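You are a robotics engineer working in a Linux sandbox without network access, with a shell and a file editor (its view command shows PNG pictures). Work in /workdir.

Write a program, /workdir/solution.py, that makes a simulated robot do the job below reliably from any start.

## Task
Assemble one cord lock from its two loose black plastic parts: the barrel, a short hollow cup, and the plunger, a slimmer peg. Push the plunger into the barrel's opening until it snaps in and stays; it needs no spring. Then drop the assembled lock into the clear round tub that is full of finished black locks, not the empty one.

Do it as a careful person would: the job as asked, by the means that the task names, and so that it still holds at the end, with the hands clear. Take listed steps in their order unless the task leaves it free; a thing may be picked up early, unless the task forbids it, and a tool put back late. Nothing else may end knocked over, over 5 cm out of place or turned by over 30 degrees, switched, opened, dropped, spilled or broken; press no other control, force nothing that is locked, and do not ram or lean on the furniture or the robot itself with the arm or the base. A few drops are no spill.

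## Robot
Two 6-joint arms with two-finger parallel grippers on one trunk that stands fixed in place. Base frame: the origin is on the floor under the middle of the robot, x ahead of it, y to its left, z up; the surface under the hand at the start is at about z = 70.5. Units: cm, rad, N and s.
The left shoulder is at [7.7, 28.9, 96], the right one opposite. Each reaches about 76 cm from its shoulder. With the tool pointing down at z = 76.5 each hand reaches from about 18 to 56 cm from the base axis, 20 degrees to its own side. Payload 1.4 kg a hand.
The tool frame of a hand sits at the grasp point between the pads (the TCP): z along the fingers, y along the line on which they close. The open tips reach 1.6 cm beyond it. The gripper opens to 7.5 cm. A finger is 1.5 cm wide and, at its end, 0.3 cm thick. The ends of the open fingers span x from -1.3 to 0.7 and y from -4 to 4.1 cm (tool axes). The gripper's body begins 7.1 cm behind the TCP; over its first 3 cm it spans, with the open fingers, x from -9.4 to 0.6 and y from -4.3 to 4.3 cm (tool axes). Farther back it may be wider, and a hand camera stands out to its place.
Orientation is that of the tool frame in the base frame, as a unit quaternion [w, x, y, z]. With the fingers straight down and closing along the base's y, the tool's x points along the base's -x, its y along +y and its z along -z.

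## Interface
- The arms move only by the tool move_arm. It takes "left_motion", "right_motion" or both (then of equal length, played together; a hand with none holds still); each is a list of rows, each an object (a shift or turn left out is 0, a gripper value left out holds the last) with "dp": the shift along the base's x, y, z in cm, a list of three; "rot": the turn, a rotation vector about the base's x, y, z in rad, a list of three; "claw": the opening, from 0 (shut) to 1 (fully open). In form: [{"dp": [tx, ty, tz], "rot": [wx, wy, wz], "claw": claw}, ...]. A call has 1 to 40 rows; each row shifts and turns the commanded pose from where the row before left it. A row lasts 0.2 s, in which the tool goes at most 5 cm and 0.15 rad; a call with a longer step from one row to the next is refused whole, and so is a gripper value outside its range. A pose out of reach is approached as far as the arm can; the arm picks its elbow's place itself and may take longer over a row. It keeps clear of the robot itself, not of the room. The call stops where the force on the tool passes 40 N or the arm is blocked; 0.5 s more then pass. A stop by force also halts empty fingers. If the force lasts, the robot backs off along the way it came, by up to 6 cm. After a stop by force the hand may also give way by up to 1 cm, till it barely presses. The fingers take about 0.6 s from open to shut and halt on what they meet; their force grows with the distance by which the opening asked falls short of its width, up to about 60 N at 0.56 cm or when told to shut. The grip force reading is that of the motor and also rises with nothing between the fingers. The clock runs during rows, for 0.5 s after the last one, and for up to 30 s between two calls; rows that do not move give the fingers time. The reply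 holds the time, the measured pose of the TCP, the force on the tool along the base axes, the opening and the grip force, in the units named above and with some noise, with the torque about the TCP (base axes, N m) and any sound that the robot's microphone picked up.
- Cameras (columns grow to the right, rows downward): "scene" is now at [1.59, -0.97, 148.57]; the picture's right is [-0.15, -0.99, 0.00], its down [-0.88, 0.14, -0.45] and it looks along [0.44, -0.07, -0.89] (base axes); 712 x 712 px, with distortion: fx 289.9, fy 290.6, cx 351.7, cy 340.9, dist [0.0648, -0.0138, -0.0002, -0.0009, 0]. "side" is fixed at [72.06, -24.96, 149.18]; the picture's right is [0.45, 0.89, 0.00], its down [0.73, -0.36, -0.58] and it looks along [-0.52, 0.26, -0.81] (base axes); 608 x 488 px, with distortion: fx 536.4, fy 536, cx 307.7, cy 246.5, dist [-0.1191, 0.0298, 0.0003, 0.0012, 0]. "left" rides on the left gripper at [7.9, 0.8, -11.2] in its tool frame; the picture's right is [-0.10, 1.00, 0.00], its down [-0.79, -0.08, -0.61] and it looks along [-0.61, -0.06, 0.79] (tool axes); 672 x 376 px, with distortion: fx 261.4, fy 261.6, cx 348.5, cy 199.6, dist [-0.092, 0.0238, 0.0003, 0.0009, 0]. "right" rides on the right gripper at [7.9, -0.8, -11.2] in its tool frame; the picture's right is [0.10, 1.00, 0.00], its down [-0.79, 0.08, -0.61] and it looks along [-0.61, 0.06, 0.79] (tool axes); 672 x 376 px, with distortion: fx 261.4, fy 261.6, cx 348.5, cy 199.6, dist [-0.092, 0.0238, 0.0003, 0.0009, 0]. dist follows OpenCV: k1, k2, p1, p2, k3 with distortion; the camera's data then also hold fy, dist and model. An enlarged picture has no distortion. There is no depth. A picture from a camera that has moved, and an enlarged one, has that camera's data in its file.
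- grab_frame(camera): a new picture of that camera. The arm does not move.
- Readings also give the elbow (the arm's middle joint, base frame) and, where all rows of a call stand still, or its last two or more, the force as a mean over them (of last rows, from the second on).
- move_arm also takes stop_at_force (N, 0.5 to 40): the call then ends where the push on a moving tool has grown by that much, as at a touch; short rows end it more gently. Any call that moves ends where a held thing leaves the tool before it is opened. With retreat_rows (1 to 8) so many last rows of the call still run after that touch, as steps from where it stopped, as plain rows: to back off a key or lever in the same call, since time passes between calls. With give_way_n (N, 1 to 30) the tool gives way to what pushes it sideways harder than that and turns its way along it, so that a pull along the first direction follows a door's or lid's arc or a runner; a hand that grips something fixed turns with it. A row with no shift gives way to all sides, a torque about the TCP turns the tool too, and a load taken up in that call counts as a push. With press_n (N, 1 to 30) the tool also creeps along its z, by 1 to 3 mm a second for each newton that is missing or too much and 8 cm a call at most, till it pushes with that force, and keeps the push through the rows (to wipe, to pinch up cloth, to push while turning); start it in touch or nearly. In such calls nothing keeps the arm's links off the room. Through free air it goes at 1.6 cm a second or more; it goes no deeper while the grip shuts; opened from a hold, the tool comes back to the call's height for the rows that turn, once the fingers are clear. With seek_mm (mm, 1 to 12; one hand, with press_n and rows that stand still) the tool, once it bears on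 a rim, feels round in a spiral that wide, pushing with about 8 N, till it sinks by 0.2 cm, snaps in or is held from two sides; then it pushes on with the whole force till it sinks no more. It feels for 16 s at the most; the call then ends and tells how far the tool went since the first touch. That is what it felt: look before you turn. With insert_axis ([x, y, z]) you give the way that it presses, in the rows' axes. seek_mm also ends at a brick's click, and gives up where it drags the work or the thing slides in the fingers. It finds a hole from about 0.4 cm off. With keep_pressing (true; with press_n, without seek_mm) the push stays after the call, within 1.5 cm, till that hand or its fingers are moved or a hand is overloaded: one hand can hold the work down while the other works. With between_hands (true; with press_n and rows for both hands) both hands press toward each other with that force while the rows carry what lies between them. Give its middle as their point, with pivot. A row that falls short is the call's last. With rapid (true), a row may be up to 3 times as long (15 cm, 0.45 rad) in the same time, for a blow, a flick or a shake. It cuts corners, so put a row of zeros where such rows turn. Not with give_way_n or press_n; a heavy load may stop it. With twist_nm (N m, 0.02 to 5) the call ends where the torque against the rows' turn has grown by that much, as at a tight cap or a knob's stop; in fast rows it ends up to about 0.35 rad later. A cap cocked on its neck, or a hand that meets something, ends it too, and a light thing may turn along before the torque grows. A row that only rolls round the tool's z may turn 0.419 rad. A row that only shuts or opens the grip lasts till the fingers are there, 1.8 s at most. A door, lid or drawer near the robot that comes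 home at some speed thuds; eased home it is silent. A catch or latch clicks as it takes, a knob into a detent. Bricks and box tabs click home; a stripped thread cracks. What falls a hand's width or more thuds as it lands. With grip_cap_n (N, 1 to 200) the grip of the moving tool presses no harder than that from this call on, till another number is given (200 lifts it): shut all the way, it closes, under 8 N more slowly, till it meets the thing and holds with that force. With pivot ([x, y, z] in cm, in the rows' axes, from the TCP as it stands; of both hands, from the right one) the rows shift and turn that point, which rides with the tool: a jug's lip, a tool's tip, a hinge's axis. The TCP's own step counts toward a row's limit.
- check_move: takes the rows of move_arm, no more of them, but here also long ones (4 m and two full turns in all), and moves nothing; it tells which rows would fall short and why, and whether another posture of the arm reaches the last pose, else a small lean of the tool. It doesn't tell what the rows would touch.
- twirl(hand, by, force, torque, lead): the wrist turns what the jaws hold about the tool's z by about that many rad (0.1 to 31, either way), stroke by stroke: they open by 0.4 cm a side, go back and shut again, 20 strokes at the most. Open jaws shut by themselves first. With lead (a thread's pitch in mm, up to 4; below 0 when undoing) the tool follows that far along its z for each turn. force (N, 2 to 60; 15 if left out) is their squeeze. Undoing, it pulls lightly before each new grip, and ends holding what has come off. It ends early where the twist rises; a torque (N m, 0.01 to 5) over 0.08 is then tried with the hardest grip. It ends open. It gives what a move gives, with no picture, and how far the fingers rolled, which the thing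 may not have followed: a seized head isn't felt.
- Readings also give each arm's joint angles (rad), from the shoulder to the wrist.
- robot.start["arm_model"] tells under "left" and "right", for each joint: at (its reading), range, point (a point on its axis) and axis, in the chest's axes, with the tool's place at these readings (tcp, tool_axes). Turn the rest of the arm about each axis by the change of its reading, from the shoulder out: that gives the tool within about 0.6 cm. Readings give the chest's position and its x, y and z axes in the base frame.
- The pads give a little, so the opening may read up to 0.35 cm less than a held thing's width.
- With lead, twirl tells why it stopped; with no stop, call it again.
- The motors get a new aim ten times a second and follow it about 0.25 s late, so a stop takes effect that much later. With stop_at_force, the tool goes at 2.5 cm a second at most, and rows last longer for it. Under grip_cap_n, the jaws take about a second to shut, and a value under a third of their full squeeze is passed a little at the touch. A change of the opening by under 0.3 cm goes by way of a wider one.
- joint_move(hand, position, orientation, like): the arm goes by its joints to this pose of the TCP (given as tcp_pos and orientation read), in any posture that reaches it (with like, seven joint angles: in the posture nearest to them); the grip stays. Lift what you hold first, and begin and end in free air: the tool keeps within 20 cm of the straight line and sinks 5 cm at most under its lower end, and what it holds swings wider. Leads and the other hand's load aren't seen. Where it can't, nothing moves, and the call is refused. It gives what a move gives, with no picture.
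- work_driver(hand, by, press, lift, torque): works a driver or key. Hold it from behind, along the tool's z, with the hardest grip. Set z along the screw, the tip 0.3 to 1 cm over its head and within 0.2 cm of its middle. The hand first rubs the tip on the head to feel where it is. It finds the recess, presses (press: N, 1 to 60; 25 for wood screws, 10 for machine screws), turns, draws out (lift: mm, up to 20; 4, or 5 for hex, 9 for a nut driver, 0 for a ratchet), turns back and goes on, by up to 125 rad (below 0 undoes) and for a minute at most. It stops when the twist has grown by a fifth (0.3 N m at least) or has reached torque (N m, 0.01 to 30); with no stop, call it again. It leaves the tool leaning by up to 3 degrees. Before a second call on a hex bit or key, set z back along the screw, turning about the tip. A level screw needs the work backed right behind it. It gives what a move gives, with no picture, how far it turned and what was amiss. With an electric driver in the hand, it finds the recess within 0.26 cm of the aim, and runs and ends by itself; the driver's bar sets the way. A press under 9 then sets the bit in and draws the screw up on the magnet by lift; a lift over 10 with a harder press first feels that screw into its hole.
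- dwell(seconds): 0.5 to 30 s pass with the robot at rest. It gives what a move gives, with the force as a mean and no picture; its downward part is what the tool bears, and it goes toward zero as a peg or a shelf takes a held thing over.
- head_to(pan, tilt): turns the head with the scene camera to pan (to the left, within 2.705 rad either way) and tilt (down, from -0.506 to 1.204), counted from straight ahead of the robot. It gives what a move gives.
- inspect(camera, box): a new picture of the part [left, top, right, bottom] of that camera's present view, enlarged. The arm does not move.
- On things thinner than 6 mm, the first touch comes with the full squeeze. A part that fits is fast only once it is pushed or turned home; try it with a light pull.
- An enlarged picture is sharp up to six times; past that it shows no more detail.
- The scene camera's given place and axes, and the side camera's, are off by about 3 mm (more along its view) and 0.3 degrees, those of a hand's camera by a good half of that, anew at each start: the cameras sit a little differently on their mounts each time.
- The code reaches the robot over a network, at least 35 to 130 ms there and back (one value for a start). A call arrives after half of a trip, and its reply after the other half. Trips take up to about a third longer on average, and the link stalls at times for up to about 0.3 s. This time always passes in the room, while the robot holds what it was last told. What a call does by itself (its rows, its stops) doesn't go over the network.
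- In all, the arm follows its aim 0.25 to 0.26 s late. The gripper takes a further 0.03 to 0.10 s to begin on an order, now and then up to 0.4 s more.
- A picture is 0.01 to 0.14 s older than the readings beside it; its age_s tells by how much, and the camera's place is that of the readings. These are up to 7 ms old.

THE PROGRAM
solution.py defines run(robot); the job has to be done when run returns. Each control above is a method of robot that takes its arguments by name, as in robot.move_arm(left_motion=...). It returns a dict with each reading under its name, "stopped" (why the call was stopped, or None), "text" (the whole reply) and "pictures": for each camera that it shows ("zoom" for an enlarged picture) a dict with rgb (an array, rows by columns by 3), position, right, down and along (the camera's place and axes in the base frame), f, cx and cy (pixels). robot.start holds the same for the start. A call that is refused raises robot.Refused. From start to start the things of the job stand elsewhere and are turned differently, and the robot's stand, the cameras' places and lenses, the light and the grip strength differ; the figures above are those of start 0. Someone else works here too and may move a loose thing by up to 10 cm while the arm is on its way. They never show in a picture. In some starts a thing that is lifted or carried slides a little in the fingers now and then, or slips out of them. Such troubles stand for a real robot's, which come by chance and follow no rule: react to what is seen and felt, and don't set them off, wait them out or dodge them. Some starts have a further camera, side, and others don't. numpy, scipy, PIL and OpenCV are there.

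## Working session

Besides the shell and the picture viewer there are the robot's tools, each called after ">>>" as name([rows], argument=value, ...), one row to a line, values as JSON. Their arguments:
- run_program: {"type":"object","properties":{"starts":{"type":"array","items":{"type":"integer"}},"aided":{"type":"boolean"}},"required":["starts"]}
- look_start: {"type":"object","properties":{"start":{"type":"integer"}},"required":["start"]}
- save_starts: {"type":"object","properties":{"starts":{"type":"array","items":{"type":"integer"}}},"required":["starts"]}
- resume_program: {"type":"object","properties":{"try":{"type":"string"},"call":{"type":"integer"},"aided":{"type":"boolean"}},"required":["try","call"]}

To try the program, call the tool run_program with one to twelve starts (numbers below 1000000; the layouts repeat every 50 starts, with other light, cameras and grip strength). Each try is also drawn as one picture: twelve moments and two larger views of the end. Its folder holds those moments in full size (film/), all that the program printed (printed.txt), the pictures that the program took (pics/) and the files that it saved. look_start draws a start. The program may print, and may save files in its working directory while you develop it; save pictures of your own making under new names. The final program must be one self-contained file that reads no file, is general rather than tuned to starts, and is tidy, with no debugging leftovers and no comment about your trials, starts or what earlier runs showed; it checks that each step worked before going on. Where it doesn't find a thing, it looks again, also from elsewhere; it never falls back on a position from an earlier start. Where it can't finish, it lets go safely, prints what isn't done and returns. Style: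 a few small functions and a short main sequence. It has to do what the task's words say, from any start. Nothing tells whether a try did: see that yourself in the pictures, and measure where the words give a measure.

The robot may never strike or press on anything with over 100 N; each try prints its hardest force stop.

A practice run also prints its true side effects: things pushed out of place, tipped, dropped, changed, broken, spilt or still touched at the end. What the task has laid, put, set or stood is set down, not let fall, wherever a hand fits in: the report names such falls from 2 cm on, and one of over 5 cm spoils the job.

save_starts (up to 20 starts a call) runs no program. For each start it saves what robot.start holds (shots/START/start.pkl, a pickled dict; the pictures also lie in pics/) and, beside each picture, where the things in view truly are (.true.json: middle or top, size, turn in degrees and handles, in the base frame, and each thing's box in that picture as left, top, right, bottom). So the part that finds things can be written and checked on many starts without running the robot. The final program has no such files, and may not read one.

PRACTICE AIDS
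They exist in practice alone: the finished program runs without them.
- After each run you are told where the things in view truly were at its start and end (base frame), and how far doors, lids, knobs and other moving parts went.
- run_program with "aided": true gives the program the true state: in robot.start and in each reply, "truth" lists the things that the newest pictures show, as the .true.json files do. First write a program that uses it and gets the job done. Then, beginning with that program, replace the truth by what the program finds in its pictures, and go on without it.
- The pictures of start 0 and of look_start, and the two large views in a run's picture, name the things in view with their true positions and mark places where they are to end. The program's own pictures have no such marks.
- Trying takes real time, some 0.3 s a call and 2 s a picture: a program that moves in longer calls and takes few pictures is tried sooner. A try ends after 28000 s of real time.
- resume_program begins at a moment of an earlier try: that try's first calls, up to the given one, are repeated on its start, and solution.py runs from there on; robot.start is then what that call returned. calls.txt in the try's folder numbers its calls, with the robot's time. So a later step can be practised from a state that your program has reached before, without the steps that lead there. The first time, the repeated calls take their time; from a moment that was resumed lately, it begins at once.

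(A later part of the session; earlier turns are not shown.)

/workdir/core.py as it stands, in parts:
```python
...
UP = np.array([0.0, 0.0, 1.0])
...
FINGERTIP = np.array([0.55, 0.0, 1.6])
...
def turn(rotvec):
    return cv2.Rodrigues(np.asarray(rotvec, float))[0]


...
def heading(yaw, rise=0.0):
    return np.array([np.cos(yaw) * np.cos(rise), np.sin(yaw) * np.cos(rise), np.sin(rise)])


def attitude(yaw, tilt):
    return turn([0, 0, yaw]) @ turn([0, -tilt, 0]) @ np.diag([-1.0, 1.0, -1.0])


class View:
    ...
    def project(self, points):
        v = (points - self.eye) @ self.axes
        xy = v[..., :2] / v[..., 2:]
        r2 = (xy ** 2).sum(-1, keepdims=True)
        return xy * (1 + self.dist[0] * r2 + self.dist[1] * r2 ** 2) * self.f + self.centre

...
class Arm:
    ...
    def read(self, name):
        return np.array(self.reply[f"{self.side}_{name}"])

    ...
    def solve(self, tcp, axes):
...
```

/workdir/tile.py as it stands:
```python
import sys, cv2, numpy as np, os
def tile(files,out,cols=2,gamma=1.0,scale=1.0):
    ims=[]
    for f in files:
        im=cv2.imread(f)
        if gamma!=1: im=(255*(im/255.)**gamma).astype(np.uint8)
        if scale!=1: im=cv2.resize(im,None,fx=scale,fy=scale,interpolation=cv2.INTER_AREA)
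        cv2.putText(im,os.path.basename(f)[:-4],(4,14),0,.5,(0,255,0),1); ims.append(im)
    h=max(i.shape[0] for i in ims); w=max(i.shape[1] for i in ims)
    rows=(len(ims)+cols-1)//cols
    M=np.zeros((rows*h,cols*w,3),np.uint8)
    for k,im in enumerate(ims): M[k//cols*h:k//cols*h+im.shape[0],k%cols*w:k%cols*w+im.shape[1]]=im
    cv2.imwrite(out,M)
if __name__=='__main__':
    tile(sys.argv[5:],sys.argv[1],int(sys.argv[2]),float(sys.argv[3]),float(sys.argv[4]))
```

>>> run_program(starts=[1,3,14,22,35,37,66,78,89], aided=true)

```text
start 1: the program ran to its end; ended at 7 s after 5 calls; force stops 0; side effects: none; picture: runs/014_start1/film.png
truly, at the start (base frame, cm): lock barrel middle [66.6, 3.7, 71.2], turned 132.0 degrees; tub of cord locks middle [41.3, -19.6, 73.8], turned -46.0 degrees; bag of springs middle [45.4, -45.2, 71.7]; empty clear tub middle [66.2, -20.5, 73.8], turned -90.0 degrees; lock plunger middle [64.5, -5.0, 71.2], turned -90.0 degrees
truly, at the end (base frame, cm): lock barrel middle [66.6, 3.7, 71.2], turned 132.0 degrees; tub of cord locks middle [41.3, -19.6, 73.8], turned -46.0 degrees; bag of springs middle [45.4, -45.2, 71.7]; tally count key middle [50.6, -67.7, 72.6], slid to -0.0 (shut 0.0, open 0.2)
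truly, parts that move: tally count key slides from 0 (shut) to 2 (open) mm: -0 at the start, -0 to -0 on the way, -0 at the end
[ 19.91  51.66 100.04] [ 20.28 -51.89  99.91]
[]
[163.827 250.518 521.228 453.731] (712, 712, 3) 672.6

start 3: the program ran to its end; ended at 8 s after 5 calls; force stops 0; side effects: none; picture: runs/014_start3/film.png
truly, at the start (base frame, cm): lock barrel middle [58.0, 4.7, 71.2], turned 105.0 degrees; tub of cord locks middle [47.7, -18.1, 73.8], turned 145.0 degrees; bag of springs middle [45.4, -40.2, 71.7]
truly, at the end (base frame, cm): lock barrel middle [58.0, 4.7, 71.2], turned 105.0 degrees; tub of cord locks middle [47.7, -18.1, 73.8], turned 145.0 degrees; bag of springs middle [45.4, -40.2, 71.7]; tally count key middle [50.6, -62.7, 72.6], slid to -0.0 (shut 0.0, open 0.2); tally counter middle [52.0, -63.5, 71.5], turned -90.0 degrees
truly, parts that move: tally count key slides from 0 (shut) to 2 (open) mm: -0 at the start, -0 to -0 on the way, -0 at the end
[20.26 51.77 99.98] [ 20.04 -51.61 100.16]
[]
[182.606 259.044 504.664 442.366] (712, 712, 3) 672.6

start 14: the program ran to its end; ended at 7 s after 5 calls; force stops 0; side effects: none; picture: runs/014_start14/film.png
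truly, at the start (base frame, cm): lock barrel middle [55.9, 10.3, 71.2], turned -125.0 degrees; tub of cord locks middle [36.8, -11.6, 73.8], turned 121.0 degrees; bag of springs middle [35.4, -35.2, 71.7]; empty clear tub middle [56.2, -10.5, 73.8], turned -90.0 degrees; lock plunger middle [54.5, 5.0, 71.2], turned -90.0 degrees; kitchen scale tare button middle [56.9, -34.0, 72.4], slid to -0.0 (shut 0.0, open 0.2)
truly, at the end (base frame, cm): lock barrel middle [55.9, 10.3, 71.2], turned -125.0 degrees; tub of cord locks middle [36.8, -11.6, 73.8], turned 121.0 degrees; tally count key middle [40.6, -57.7, 72.6], slid to -0.0 (shut 0.0, open 0.2); bag of springs middle [35.4, -35.2, 71.7]; tally counter middle [42.0, -58.5, 71.5], turned -90.0 degrees
truly, parts that move: kitchen scale tare button slides from 0 (shut) to 2 (open) mm: -0 at the start, -0 to -0 on the way, -0 at the end; tally count key slides from 0 (shut) to 2 (open) mm: -0 at the start, -0 to -0 on the way, -0 at the end; tally reset key slides from 0 (shut) to 2 (open) mm: -0 at the start, -0 to -0 on the way, -0 at the end
[ 20.14  51.95 100.05] [ 19.75 -51.9  100.02]
[]
[146.241 241.588 536.998 463.879] (712, 712, 3) 672.7

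start 22: the program ran to its end; ended at 8 s after 5 calls; force stops 0; side effects: none; picture: runs/014_start22/film.png
truly, at the start (base frame, cm): lock barrel middle [59.8, 0.0, 71.2], turned 129.0 degrees; tub of cord locks middle [38.0, -24.3, 73.8], turned 38.0 degrees; lock plunger middle [59.5, -5.0, 71.2], turned -90.0 degrees; bag of springs middle [40.4, -45.2, 71.7]
truly, at the end (base frame, cm): lock barrel middle [59.8, 0.0, 71.2], turned 129.0 degrees; tub of cord locks middle [38.0, -24.3, 73.8], turned 38.0 degrees; bag of springs middle [40.4, -45.2, 71.7]; tally count key middle [45.6, -67.7, 72.6], slid to -0.0 (shut 0.0, open 0.2); tally counter middle [47.0, -68.5, 71.5], turned -90.0 degrees
truly, parts that move: tally count key slides from 0 (shut) to 2 (open) mm: -0 at the start, -0 to -0 on the way, -0 at the end; tally reset key slides from 0 (shut) to 2 (open) mm: -0 at the start, -0 to -0 on the way, -0 at the end
[19.95 51.71 99.81] [ 19.72 -51.63 100.12]
[]
[148.281 242.791 535.255 462.848] (712, 712, 3) 672.4

start 35: the program ran to its end; ended at 7 s after 5 calls; force stops 0; side effects: none; picture: runs/014_start35/film.png
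truly, at the start (base frame, cm): lock barrel middle [41.9, 15.2, 71.2], turned 147.0 degrees; tub of cord locks middle [35.6, 0.2, 73.8], turned 95.0 degrees; empty clear tub middle [61.2, -15.5, 73.8], turned -90.0 degrees; lock plunger middle [59.5, 0.0, 71.2], turned -90.0 degrees; bag of springs middle [40.4, -40.2, 71.7]
truly, at the end (base frame, cm): lock barrel middle [41.9, 15.2, 71.2], turned 147.0 degrees; tub of cord locks middle [35.6, 0.2, 73.8], turned 95.0 degrees; bag of springs middle [40.4, -40.2, 71.7]; tally count key middle [45.6, -62.7, 72.6], slid to -0.0 (shut 0.0, open 0.2); tally counter middle [47.0, -63.5, 71.5], turned -90.0 degrees
truly, parts that move: tally count key slides from 0 (shut) to 2 (open) mm: -0 at the start, -0 to -0 on the way, -0 at the end
[19.92 51.69 99.76] [ 20.11 -51.89 100.01]
[]
[187.423 261.443 499.897 439.232] (712, 712, 3) 672.8

start 37: the program ran to its end; ended at 8 s after 5 calls; force stops 0; side effects: none; picture: runs/014_start37/film.png
truly, at the start (base frame, cm): lock barrel middle [65.2, 15.0, 71.2], turned 107.0 degrees; tub of cord locks middle [50.4, -18.0, 73.8], turned -85.0 degrees; bag of springs middle [45.4, -40.2, 71.7]; empty clear tub middle [66.2, -15.5, 73.8], turned -90.0 degrees; lock plunger middle [64.5, 0.0, 71.2], turned -90.0 degrees
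truly, at the end (base frame, cm): lock barrel middle [65.2, 15.0, 71.2], turned 107.0 degrees; tub of cord locks middle [50.4, -18.0, 73.8], turned -85.0 degrees; bag of springs middle [45.4, -40.2, 71.7]; tally count key middle [50.6, -62.7, 72.6], slid to -0.0 (shut 0.0, open 0.2); tally reset key middle [51.8, -64.9, 72.6], slid to -0.0 (shut 0.0, open 0.2); tally counter middle [52.0, -63.5, 71.5], turned -90.0 degrees
truly, parts that move: tally count key slides from 0 (shut) to 2 (open) mm: -0 at the start, -0 to -0 on the way, -0 at the end; tally reset key slides from 0 (shut) to 2 (open) mm: -0 at the start, -0 to -0 on the way, -0 at the end
[20.1  51.91 99.98] [ 19.93 -51.85 100.03]
[]
[150.818 245.017 532.419 462.318] (712, 712, 3) 672.1

start 66: the program ran to its end; ended at 7 s after 5 calls; force stops 0; side effects: none; picture: runs/014_start66/film.png
truly, at the start (base frame, cm): lock barrel middle [44.7, -7.4, 71.2], turned 24.0 degrees; tub of cord locks middle [40.6, -25.1, 73.8], turned 32.0 degrees; bag of springs middle [40.4, -45.2, 71.7]; lock plunger middle [59.5, -5.0, 71.2], turned -90.0 degrees; empty clear tub middle [61.2, -20.5, 73.8], turned -90.0 degrees
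truly, at the end (base frame, cm): lock barrel middle [44.7, -7.4, 71.2], turned 24.0 degrees; tub of cord locks middle [40.6, -25.1, 73.8], turned 32.0 degrees; bag of springs middle [40.4, -45.2, 71.7]; tally count key middle [45.6, -67.7, 72.6], slid to -0.0 (shut 0.0, open 0.2); tally counter middle [47.0, -68.5, 71.5], turned -90.0 degrees
truly, parts that move: tally count key slides from 0 (shut) to 2 (open) mm: -0 at the start, -0 to -0 on the way, -0 at the end; tally reset key slides from 0 (shut) to 2 (open) mm: -0 at the start, -0 to -0 on the way, -0 at the end
[19.88 51.97 99.87] [ 19.91 -51.56 100.  ]
[]
[192.531 264.673 495.203 436.792] (712, 712, 3) 672.3

start 78: the program ran to its end; ended at 7 s after 5 calls; force stops 0; side effects: none; picture: runs/014_start78/film.png
truly, at the start (base frame, cm): lock barrel middle [38.1, 3.6, 71.2], turned -98.0 degrees; tub of cord locks middle [43.7, -10.0, 73.8], turned 125.0 degrees; lock plunger middle [59.5, 0.0, 71.2], turned -90.0 degrees; bag of springs middle [40.4, -40.2, 71.7]; empty clear tub middle [61.2, -15.5, 73.8], turned -90.0 degrees
truly, at the end (base frame, cm): lock barrel middle [38.1, 3.6, 71.2], turned -98.0 degrees; tub of cord locks middle [43.7, -10.0, 73.8], turned 125.0 degrees; bag of springs middle [40.4, -40.2, 71.7]; tally count key middle [45.6, -62.7, 72.6], slid to -0.0 (shut 0.0, open 0.2); tally counter middle [47.0, -63.5, 71.5], turned -90.0 degrees
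truly, parts that move: tally count key slides from 0 (shut) to 2 (open) mm: -0 at the start, -0 to -0 on the way, -0 at the end; tally reset key slides from 0 (shut) to 2 (open) mm: -0 at the start, -0 to -0 on the way, -0 at the end
[ 19.94  51.89 100.06] [ 19.85 -51.86 100.17]
[]
[171.571 254.611 514.1   449.412] (712, 712, 3) 672.2

start 89: the program ran to its end; ended at 7 s after 5 calls; force stops 0; side effects: none; picture: runs/014_start89/film.png
truly, at the start (base frame, cm): lock barrel middle [60.4, 10.7, 71.2], turned 14.0 degrees; tub of cord locks middle [37.9, -12.1, 73.8], turned -134.0 degrees; bag of springs middle [40.4, -40.2, 71.7]; empty clear tub middle [61.2, -15.5, 73.8], turned -90.0 degrees; lock plunger middle [59.5, 0.0, 71.2], turned -90.0 degrees; kitchen scale tare button middle [61.9, -39.0, 72.4], slid to -0.0 (shut 0.0, open 0.2)
truly, at the end (base frame, cm): lock barrel middle [60.4, 10.7, 71.2], turned 14.0 degrees; tub of cord locks middle [37.9, -12.1, 73.8], turned -134.0 degrees; bag of springs middle [40.4, -40.2, 71.7]; tally count key middle [45.6, -62.7, 72.6], slid to -0.0 (shut 0.0, open 0.2); tally counter middle [47.0, -63.5, 71.5], turned -90.0 degrees
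truly, parts that move: kitchen scale tare button slides from 0 (shut) to 2 (open) mm: -0 at the start, -0 to -0 on the way, -0 at the end; tally count key slides from 0 (shut) to 2 (open) mm: -0 at the start, -0 to -0 on the way, -0 at the end; tally reset key slides from 0 (shut) to 2 (open) mm: -0 at the start, -0 to -0 on the way, -0 at the end
[19.96 51.9  99.95] [ 19.91 -51.95 100.  ]
[]
[147.779 242.426 535.153 463.089] (712, 712, 3) 672.6
```

```bash
cd /workdir && ls runs/014_start1/pics; python3 tile.py v/a.png 3 1 0.75 runs/014_start*/pics/*zoom*.png
```

```text
000_left.json
000_left.png
000_right.json
000_right.png
000_scene.json
000_scene.png
000_side.json
000_side.png
005_scene.json
005_scene.png
006_zoom.json
006_zoom.png
```

View /workdir/v/a.png

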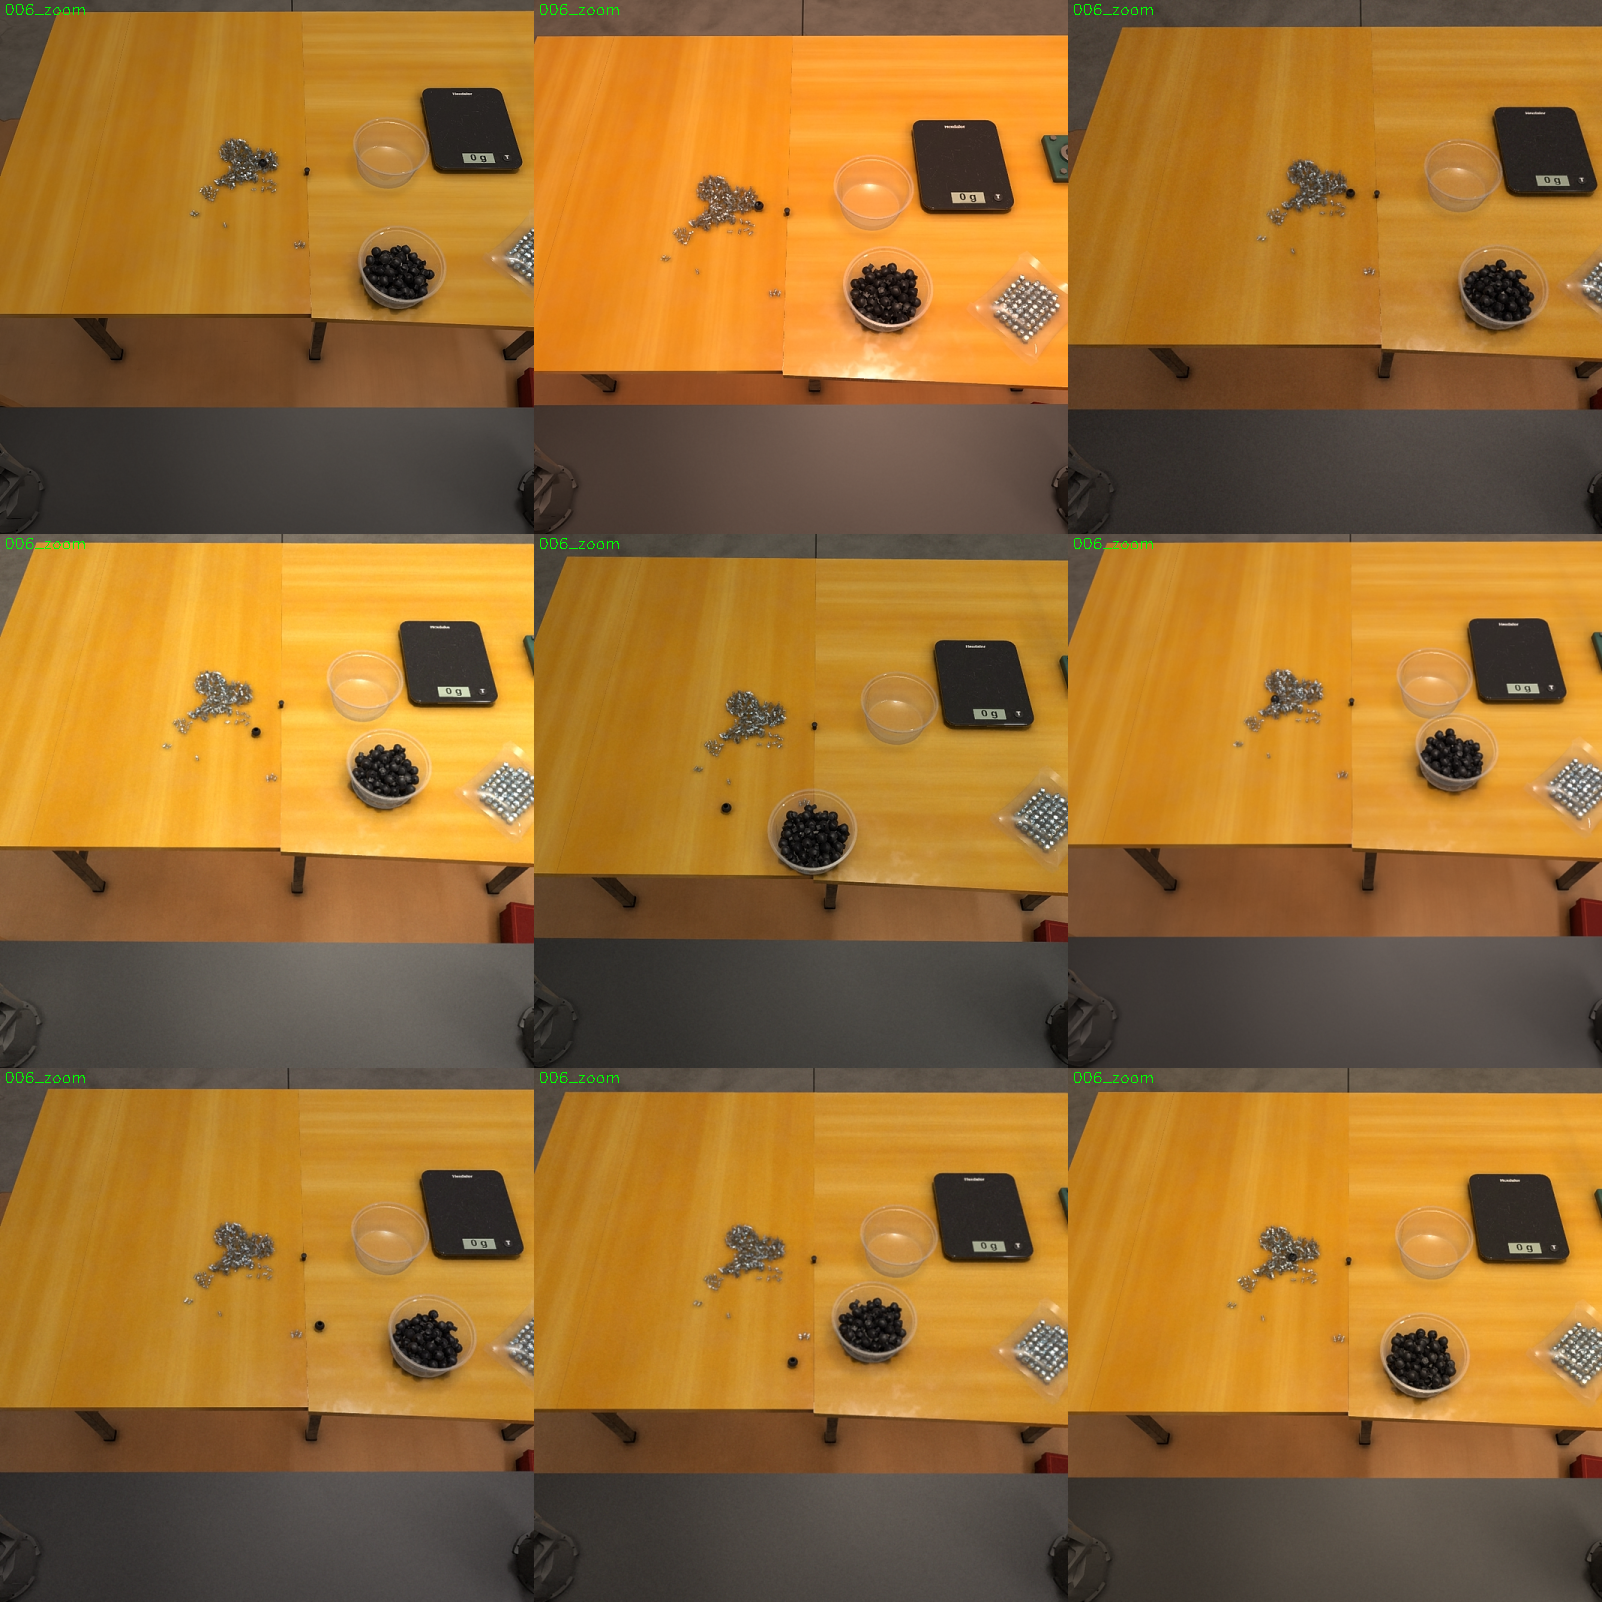

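```bash
cd /workdir && cat > sv.py <<'E'
import pickle,glob,json,numpy as np
exec(open('core.py').read())
np.set_printoptions(precision=2,suppress=True,linewidth=200)
Ls=json.load(open('layouts.json')); Ls['3']=dict(P=[64.5,0],B=[58,4.7],U=[47.7,-18.1])
TABLE=70.5
def chart(view,z,cell=.1):
    x,y=np.meshgrid(np.arange(20,82,cell),np.arange(-38,42,cell),indexing='ij')
    pts=np.dstack([x,y,np.full_like(x,z)])
    return pts,cv2.remap(view.rgb,view.project(pts).astype(np.float32),None,cv2.INTER_LINEAR)
ims=[]
for d in sorted(glob.glob('runs/014_*')):
    s=int(d.split('start')[1]); T=Ls[str(s%50)]
    v=View(pickle.load(open(d+'/survey.pkl','rb'))[0])
    pts,im=chart(v,71.25)
    i,j=int((T['P'][0]-20)*10),int((T['P'][1]+38)*10)
    ims.append(cv2.resize(im[i-100:i+80,j-30:j+190,::-1],None,fx=2,fy=2))
cv2.imwrite('v/a.png',np.vstack([np.hstack(ims[k:k+3]) for k in (0,3,6)]))
E
python3 sv.py
```

```text
(no output)
```

View /workdir/v/a.png

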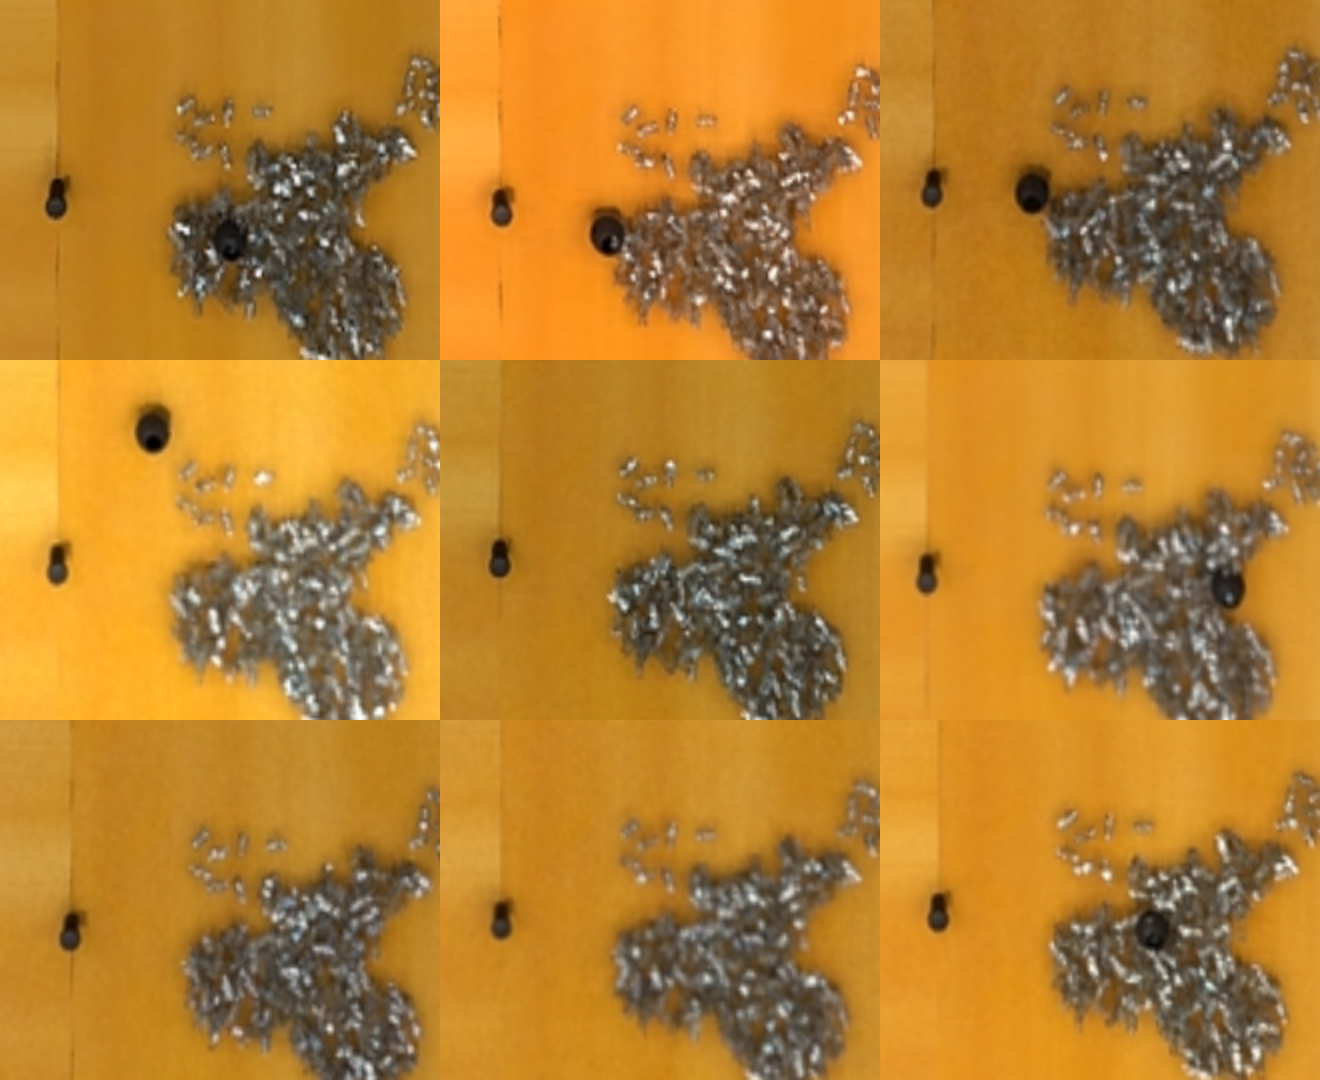

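```bash
cd /workdir && cat > sv.py <<'E'
import pickle,glob,json,time,numpy as np
exec(open('core.py').read())
np.set_printoptions(precision=2,suppress=True,linewidth=200)
Ls=json.load(open('layouts.json')); Ls['3']=dict(P=[64.5,0],B=[58,4.7],U=[47.7,-18.1])
TABLE=70.5; CELL=.15
def chart(view,z):
    x,y=np.meshgrid(np.arange(18,84,CELL),np.arange(-42,44,CELL),indexing='ij')
    pts=np.dstack([x,y,np.full_like(x,z)])
    return pts,cv2.remap(view.rgb.astype(np.float32),view.project(pts).astype(np.float32),None,cv2.INTER_LINEAR,borderMode=cv2.BORDER_REPLICATE)
def mean_over(image,inner,outer,sector=None):
    n=int(outer/CELL)+1
    x,y=np.mgrid[-n:n+1,-n:n+1]*CELL
    k=(np.hypot(x,y)>=inner)&(np.hypot(x,y)<=outer)
    if sector is not None: k&=(np.arctan2(y,x)//(np.pi/4))%8==sector
    return cv2.filter2D(image,-1,np.float32(k/k.sum()))
def peaks(score,least,apart):
    score=score.copy()
    while score.max()>least:
        at=np.unravel_index(score.argmax(),score.shape)
        yield at
        cv2.circle(score,at[::-1],int(apart/CELL),-9,-1)
for d in sorted(glob.glob('runs/014_*')):
    s=int(d.split('start')[1]); T=Ls[str(s%50)]
    v=View(pickle.load(open(d+'/survey.pkl','rb'))[0]); t=time.time()
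    pts,im=chart(v,71.25)
    light=np.log(im[...,0]+8)
    core,wide=mean_over(light,0,.4),mean_over(light,.55,.85)
    around=np.sort([mean_over(light,1.4,2.0,k) for k in range(8)],axis=0)[1]
    sc=around-(2*core+wide)/3
    print(s,T)
    for at in list(peaks(sc,.15,1.6))[:7]: print('  ',pts[at][:2],'score %.2f flat %.2f core %.0f'%(sc[at],(wide-core)[at],np.exp(core[at])-8))
    pts,im=chart(v,77.1)
    pale=im[...,2]/(im[...,0]+8)
    ridge=np.minimum(pale-cv2.medianBlur(np.uint8(np.clip(pale*150,0,255)),13)/150,.06).clip(-.06).astype(np.float32)
    best=[]
    for r in (6.2,6.35,6.5,6.65,6.8):
        rim=mean_over(ridge,r-.15,r+.15); best.append(rim.max())
    print('   r',np.array(best)*100)
    rim=mean_over(ridge,6.35,6.65); red=mean_over(im[...,0],0,3)
    for at in list(peaks(rim,.005,10))[:4]: print('   tub',pts[at][:2],'%.3f red %.0f'%(rim[at],red[at]))
    print('   t',time.time()-t)
E
python3 sv.py
```

```text
1 {'B': [66.6, 3.7], 'P': [64.5, -5.0], 'U': [41.3, -19.6]}
   [64.05 -5.1 ] score 1.08 flat 0.96 core 38
   [67.05  3.45] score 0.88 flat 0.97 core 15
   [ 27.45 -35.85] score 0.81 flat 0.53 core 19
   [ 39.9  -18.75] score 0.75 flat 0.91 core 2
   [ 44.1 -17.1] score 0.69 flat 0.71 core 5
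   [27.  25.8] score 0.68 flat 0.40 core 19
   [ 40.2  -21.75] score 0.68 flat 0.36 core 5
   r [3.85 5.23 4.95 4.64 5.87]
   tub [ 40.65 -19.5 ] 0.050 red 30
   tub [ 65.25 -20.4 ] 0.048 red 192
   tub [60.45  7.2 ] 0.016 red 96
   tub [ 39.6  -40.35] 0.014 red 126
   t 0.3400106430053711
14 {'B': [55.9, 10.3], 'P': [54.5, 5.0], 'U': [36.8, -11.6]}
   [54.6   4.95] score 0.95 flat 0.75 core 67
   [55.8  10.35] score 0.91 flat 0.26 core 47
   [ 37.2 -13.8] score 0.86 flat 0.79 core 7
   [ 21.9 -30.6] score 0.81 flat 0.85 core 40
   [22.35 30.9 ] score 0.67 flat 0.34 core 32
   [ 33.6 -13.2] score 0.65 flat 1.06 core 6
   [ 34.5  -15.15] score 0.63 flat 0.53 core 17
   r [2.93 4.93 4.95 4.49 5.64]
   tub [ 36.6  -11.55] 0.050 red 40
   tub [ 55.8 -10.5] 0.049 red 251
   tub [ 43.05 -42.  ] 0.018 red 255
   tub [ 30.45 -42.  ] 0.017 red 250
   t 0.3123636245727539
22 {'B': [59.8, 0.0], 'P': [59.5, -5.0], 'U': [38.0, -24.3]}
   [59.1  -0.45] score 1.31 flat 0.05 core 31
   [58.5 -5.4] score 0.99 flat 0.93 core 43
   [ 24.6  -35.85] score 0.77 flat 0.43 core 23
   [27.15 -6.45] score 0.63 flat 0.15 core 41
   [ 40.2 -28.5] score 0.60 flat 0.60 core 7
   [ 35.1  -26.25] score 0.59 flat 0.72 core 3
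   [24.15 -5.1 ] score 0.58 flat 0.52 core 33
   r [3.94 5.25 5.11 4.98 5.95]
   tub [ 36.9 -24.3] 0.051 red 28
   tub [ 59.7  -20.55] 0.045 red 195
   tub [ 34.35 -40.35] 0.017 red 135
   tub [57.15 11.4 ] 0.016 red 164
   t 0.2943542003631592
3 {'P': [64.5, 0], 'B': [58, 4.7], 'U': [47.7, -18.1]}
   [58.35  4.8 ] score 1.53 flat 1.09 core 24
   [64.35 -0.15] score 0.98 flat 0.87 core 64
   [ 49.05 -20.85] score 0.91 flat 0.97 core 7
   [ 47.55 -18.3 ] score 0.73 flat 0.91 core 6
   [ 27.6  -33.15] score 0.71 flat 0.41 core 36
   [ 45.  -21.6] score 0.71 flat 0.90 core 8
   [ 53.7 -21.3] score 0.69 flat 0.67 core 19
   r [3.24 4.96 5.37 4.28 5.72]
   tub [ 65.55 -15.6 ] 0.054 red 251
   tub [ 46.95 -18.15] 0.051 red 41
   tub [ 40.05 -39.45] 0.017 red 178
   tub [60.75 12.15] 0.016 red 141
   t 0.29125070571899414
35 {'B': [41.9, 15.2], 'P': [59.5, 0.0], 'U': [35.6, 0.2]}
   [42.3 15.3] score 1.85 flat 1.72 core 6
   [59.25 -0.  ] score 1.09 flat 0.84 core 40
   [ 24.9  -32.55] score 0.80 flat 0.51 core 23
   [24.6  -1.95] score 0.73 flat 0.61 core 25
   [25.2  28.35] score 0.63 flat 0.38 core 22
   [ 20.25 -33.6 ] score 0.60 flat 0.30 core 32
   [27.3 -3. ] score 0.58 flat 0.17 core 39
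   r [4.14 5.59 5.12 5.09 5.83]
   tub [34.95  0.3 ] 0.051 red 24
   tub [ 60.  -15.3] 0.045 red 190
   tub [ 29.4 -42. ] 0.020 red 183
   tub [57.15 16.5 ] 0.016 red 166
   t 0.2970874309539795
37 {'B': [65.2, 15.0], 'P': [64.5, 0.0], 'U': [50.4, -18.0]}
   [64.8  -0.75] score 0.97 flat 0.89 core 55
   [ 55.95 -18.  ] score 0.82 flat 0.62 core 9
   [65.55 13.95] score 0.78 flat 0.40 core 38
   [ 28.05 -33.6 ] score 0.77 flat 0.39 core 31
   [ 51.6  -16.35] score 0.74 flat 0.84 core 5
   [ 49.35 -19.35] score 0.70 flat 0.30 core 14
   [ 54.75 -15.9 ] score 0.61 flat 0.94 core 9
   r [3.39 5.13 5.21 4.02 5.79]
   tub [ 66.   -16.05] 0.052 red 229
   tub [ 50.25 -18.6 ] 0.048 red 48
   tub [ 44.55 -42.  ] 0.019 red 147
   tub [61.05 11.4 ] 0.016 red 109
   t 0.2947533130645752
66 {'B': [44.7, -7.4], 'P': [59.5, -5.0], 'U': [40.6, -25.1]}
   [45.45 -7.05] score 1.74 flat 1.59 core 9
   [59.7 -4.5] score 1.00 flat 0.90 core 45
   [ 25.5  -35.25] score 0.84 flat 0.37 core 26
   [ 43.65 -28.65] score 0.76 flat 0.57 core 7
   [ 20.85 -36.3 ] score 0.73 flat 0.39 core 27
   [27.75 -5.7 ] score 0.64 flat 0.12 core 43
   [ 39.3  -28.35] score 0.61 flat 0.86 core 5
   r [3.4  5.24 5.22 4.36 5.85]
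   tub [ 60.9 -19.8] 0.052 red 200
   tub [ 40.5 -24.3] 0.050 red 30
   tub [ 33.6  -13.65] 0.016 red 199
   tub [57.9  12.45] 0.015 red 174
   t 0.25350260734558105
78 {'B': [38.1, 3.6], 'P': [59.5, 0.0], 'U': [43.7, -10.0]}
   [38.25  3.6 ] score 1.56 flat 0.92 core 20
   [59.25 -0.  ] score 0.95 flat 0.78 core 53
   [ 44.1  -12.15] score 0.90 flat 0.86 core 4
   [ 25.05 -32.7 ] score 0.74 flat 0.49 core 25
   [ 20.55 -33.9 ] score 0.65 flat 0.31 core 33
   [40.8  -9.15] score 0.61 flat 0.72 core 8
   [24.9 28.2] score 0.60 flat 0.50 core 24
   r [3.87 5.09 4.94 4.91 5.91]
   tub [43.05 -9.75] 0.049 red 30
   tub [ 60.3 -15.3] 0.045 red 210
   tub [ 29.4 -42. ] 0.019 red 205
   tub [ 33.15 -11.55] 0.018 red 190
   t 0.2523074150085449
89 {'B': [60.4, 10.7], 'P': [59.5, 0.0], 'U': [37.9, -12.1]}
   [58.8  -0.15] score 1.00 flat 0.85 core 53
   [ 24.75 -32.85] score 0.85 flat 0.51 core 28
   [60.45 10.65] score 0.84 flat 0.71 core 26
   [ 20.1 -33.9] score 0.73 flat 0.40 core 33
   [ 36.   -16.05] score 0.66 flat 0.21 core 15
   [ 42.75 -12.15] score 0.61 flat 0.54 core 17
   [24.3 -2.1] score 0.61 flat 0.49 core 39
   r [3.56 5.26 5.05 4.68 5.92]
   tub [ 36.75 -12.  ] 0.051 red 37
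   tub [ 59.85 -15.45] 0.047 red 228
   tub [ 28.65 -42.  ] 0.022 red 225
   tub [54.3 11.4] 0.016 red 118
   t 0.25595974922180176
```

```bash
cd /workdir && cat > rch.py <<'E'
import pickle,numpy as np
exec(open('core.py').read())
np.set_printoptions(precision=2,suppress=True,linewidth=200)
class Rb: start=pickle.load(open('shots/4/start.pkl','rb'))
A=Arm(Rb,'left'); print(A.range, A.zero)
for tilt in (.7,.85):
  for D in (24,28,32,36,60,64,68,70):
    for off in (0,.7):
        yaw=-.5; X=np.array([6,30,72.5])+D*heading(yaw); R=attitude(yaw+off,tilt); h=heading(yaw+off)
        out=[A.solve(X+dz*UP-Q@FINGERTIP,Q) for dz,Q in ((0,R),(8,R),(0,turn(-h*.35)@R))]
        print(tilt,D,off,*out)
E
python3 rch.py
```

```text
[[-2.58  3.02]
 [-1.54  2.06]
 [ 0.03  3.05]
 [-1.54  1.54]
 [ 0.03  3.11]
 [-2.06  2.06]] [0.58 0.33 1.51 1.3  1.58 0.57]
0.7 24 0 [ 0.5   0.38  3.02 -0.96  1.57  0.  ] [ 0.5  -0.34  2.92 -0.14  1.57  0.  ] [ 0.15  0.45  2.96 -0.89  1.08 -0.06]
0.7 24 0.7 [ 0.78  0.32  2.85 -0.48  2.13  0.85] [ 0.78 -0.17  2.76  0.11  2.13  0.85] None
0.7 28 0 [ 0.5   0.4   2.86 -0.82  1.57  0.  ] [ 0.5  -0.13  2.79 -0.22  1.57  0.  ] [ 0.22  0.47  2.81 -0.79  1.12 -0.  ]
0.7 28 0.7 [ 0.73  0.39  2.7  -0.42  2.11  0.8 ] [ 0.73 -0.01  2.63  0.06  2.11  0.8 ] [ 0.53  0.49  2.94 -1.03  1.81  0.77]
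0.7 32 0 [ 0.5   0.45  2.7  -0.7   1.57  0.  ] [ 0.5   0.03  2.64 -0.23  1.57  0.  ] [ 0.26  0.51  2.66 -0.69  1.15  0.04]
0.7 32 0.7 [ 0.7   0.46  2.55 -0.35  2.1   0.76] [0.7  0.13 2.48 0.05 2.1  0.76] [ 0.53  0.5   2.78 -0.88  1.81  0.77]
0.7 36 0 [ 0.5   0.51  2.53 -0.6   1.57  0.  ] [ 0.5   0.17  2.48 -0.21  1.57  0.  ] [ 0.29  0.56  2.5  -0.6   1.17  0.06]
0.7 36 0.7 [ 0.67  0.54  2.38 -0.27  2.09  0.74] [0.67 0.25 2.32 0.07 2.09 0.74] [ 0.52  0.54  2.62 -0.76  1.8   0.76]
0.7 60 0 [0.5  1.1  1.24 0.1  1.57 0.  ] [0.5  0.95 1.19 0.3  1.57 0.  ] [0.39 1.14 1.21 0.09 1.23 0.14]
0.7 60 0.7 [0.59 1.22 0.95 0.44 2.05 0.66] [0.59 1.1  0.87 0.64 2.05 0.66] [ 0.51  1.05  1.4  -0.05  1.8   0.75]
0.7 64 0 [0.5  1.29 0.84 0.31 1.57 0.  ] [0.5  1.17 0.77 0.51 1.57 0.  ] [0.4  1.33 0.8  0.3  1.24 0.15]
0.7 64 0.7 None None [0.51 1.21 1.07 0.12 1.79 0.75]
0.7 68 0 None None None
0.7 68 0.7 None None [0.51 1.48 0.5  0.42 1.79 0.75]
0.7 70 0 None None None
0.7 70 0.7 None None None
0.85 24 0 None None None
0.85 24 0.7 [ 0.9   0.43  2.91 -0.68  2.3   0.91] [ 0.9  -0.17  2.84 -0.02  2.3   0.91] None
0.85 28 0 [ 0.5   0.59  2.98 -1.28  1.57  0.  ] [ 0.5  -0.15  2.94 -0.5   1.57  0.  ] [ 0.2   0.64  2.93 -1.24  1.12  0.06]
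0.85 28 0.7 [ 0.82  0.47  2.78 -0.64  2.27  0.83] [ 0.82 -0.01  2.72 -0.11  2.27  0.83] [ 0.66  0.68  2.99 -1.35  2.    0.82]
0.85 32 0 [ 0.5   0.56  2.82 -1.09  1.57  0.  ] [ 0.5   0.02  2.8  -0.52  1.57  0.  ] [ 0.26  0.62  2.78 -1.09  1.16  0.1 ]
0.85 32 0.7 [ 0.77  0.51  2.63 -0.57  2.24  0.77] [ 0.77  0.12  2.59 -0.14  2.24  0.77] [ 0.63  0.62  2.84 -1.15  1.98  0.8 ]
0.85 36 0 [ 0.5   0.58  2.66 -0.95  1.57  0.  ] [ 0.5   0.15  2.64 -0.5   1.57  0.  ] [ 0.29  0.63  2.63 -0.96  1.18  0.13]
0.85 36 0.7 [ 0.74  0.57  2.47 -0.5   2.22  0.73] [ 0.74  0.24  2.43 -0.13  2.22  0.73] [ 0.61  0.62  2.69 -1.    1.97  0.79]
0.85 60 0 [ 0.5   1.04  1.47 -0.22  1.57  0.  ] [ 0.5   0.86  1.46 -0.02  1.57  0.  ] [ 0.39  1.07  1.45 -0.24  1.26  0.2 ]
0.85 60 0.7 [0.63 1.15 1.18 0.15 2.16 0.62] [0.63 0.99 1.15 0.34 2.16 0.62] [ 0.55  1.04  1.53 -0.27  1.93  0.75]
0.85 64 0 [ 0.5   1.18  1.17 -0.06  1.57  0.  ] [0.5  1.01 1.15 0.12 1.57 0.  ] [ 0.4   1.21  1.15 -0.08  1.27  0.2 ]
0.85 64 0.7 [0.62 1.36 0.75 0.37 2.15 0.62] [0.62 1.23 0.7  0.56 2.15 0.62] [ 0.55  1.17  1.25 -0.12  1.92  0.75]
0.85 68 0 [0.5  1.39 0.72 0.18 1.57 0.  ] [0.5  1.25 0.69 0.35 1.57 0.  ] [0.41 1.43 0.68 0.16 1.27 0.21]
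0.85 68 0.7 None None [0.55 1.35 0.85 0.09 1.92 0.75]
0.85 70 0 None None None
0.85 70 0.7 None None [0.54 1.52 0.49 0.28 1.92 0.74]
```

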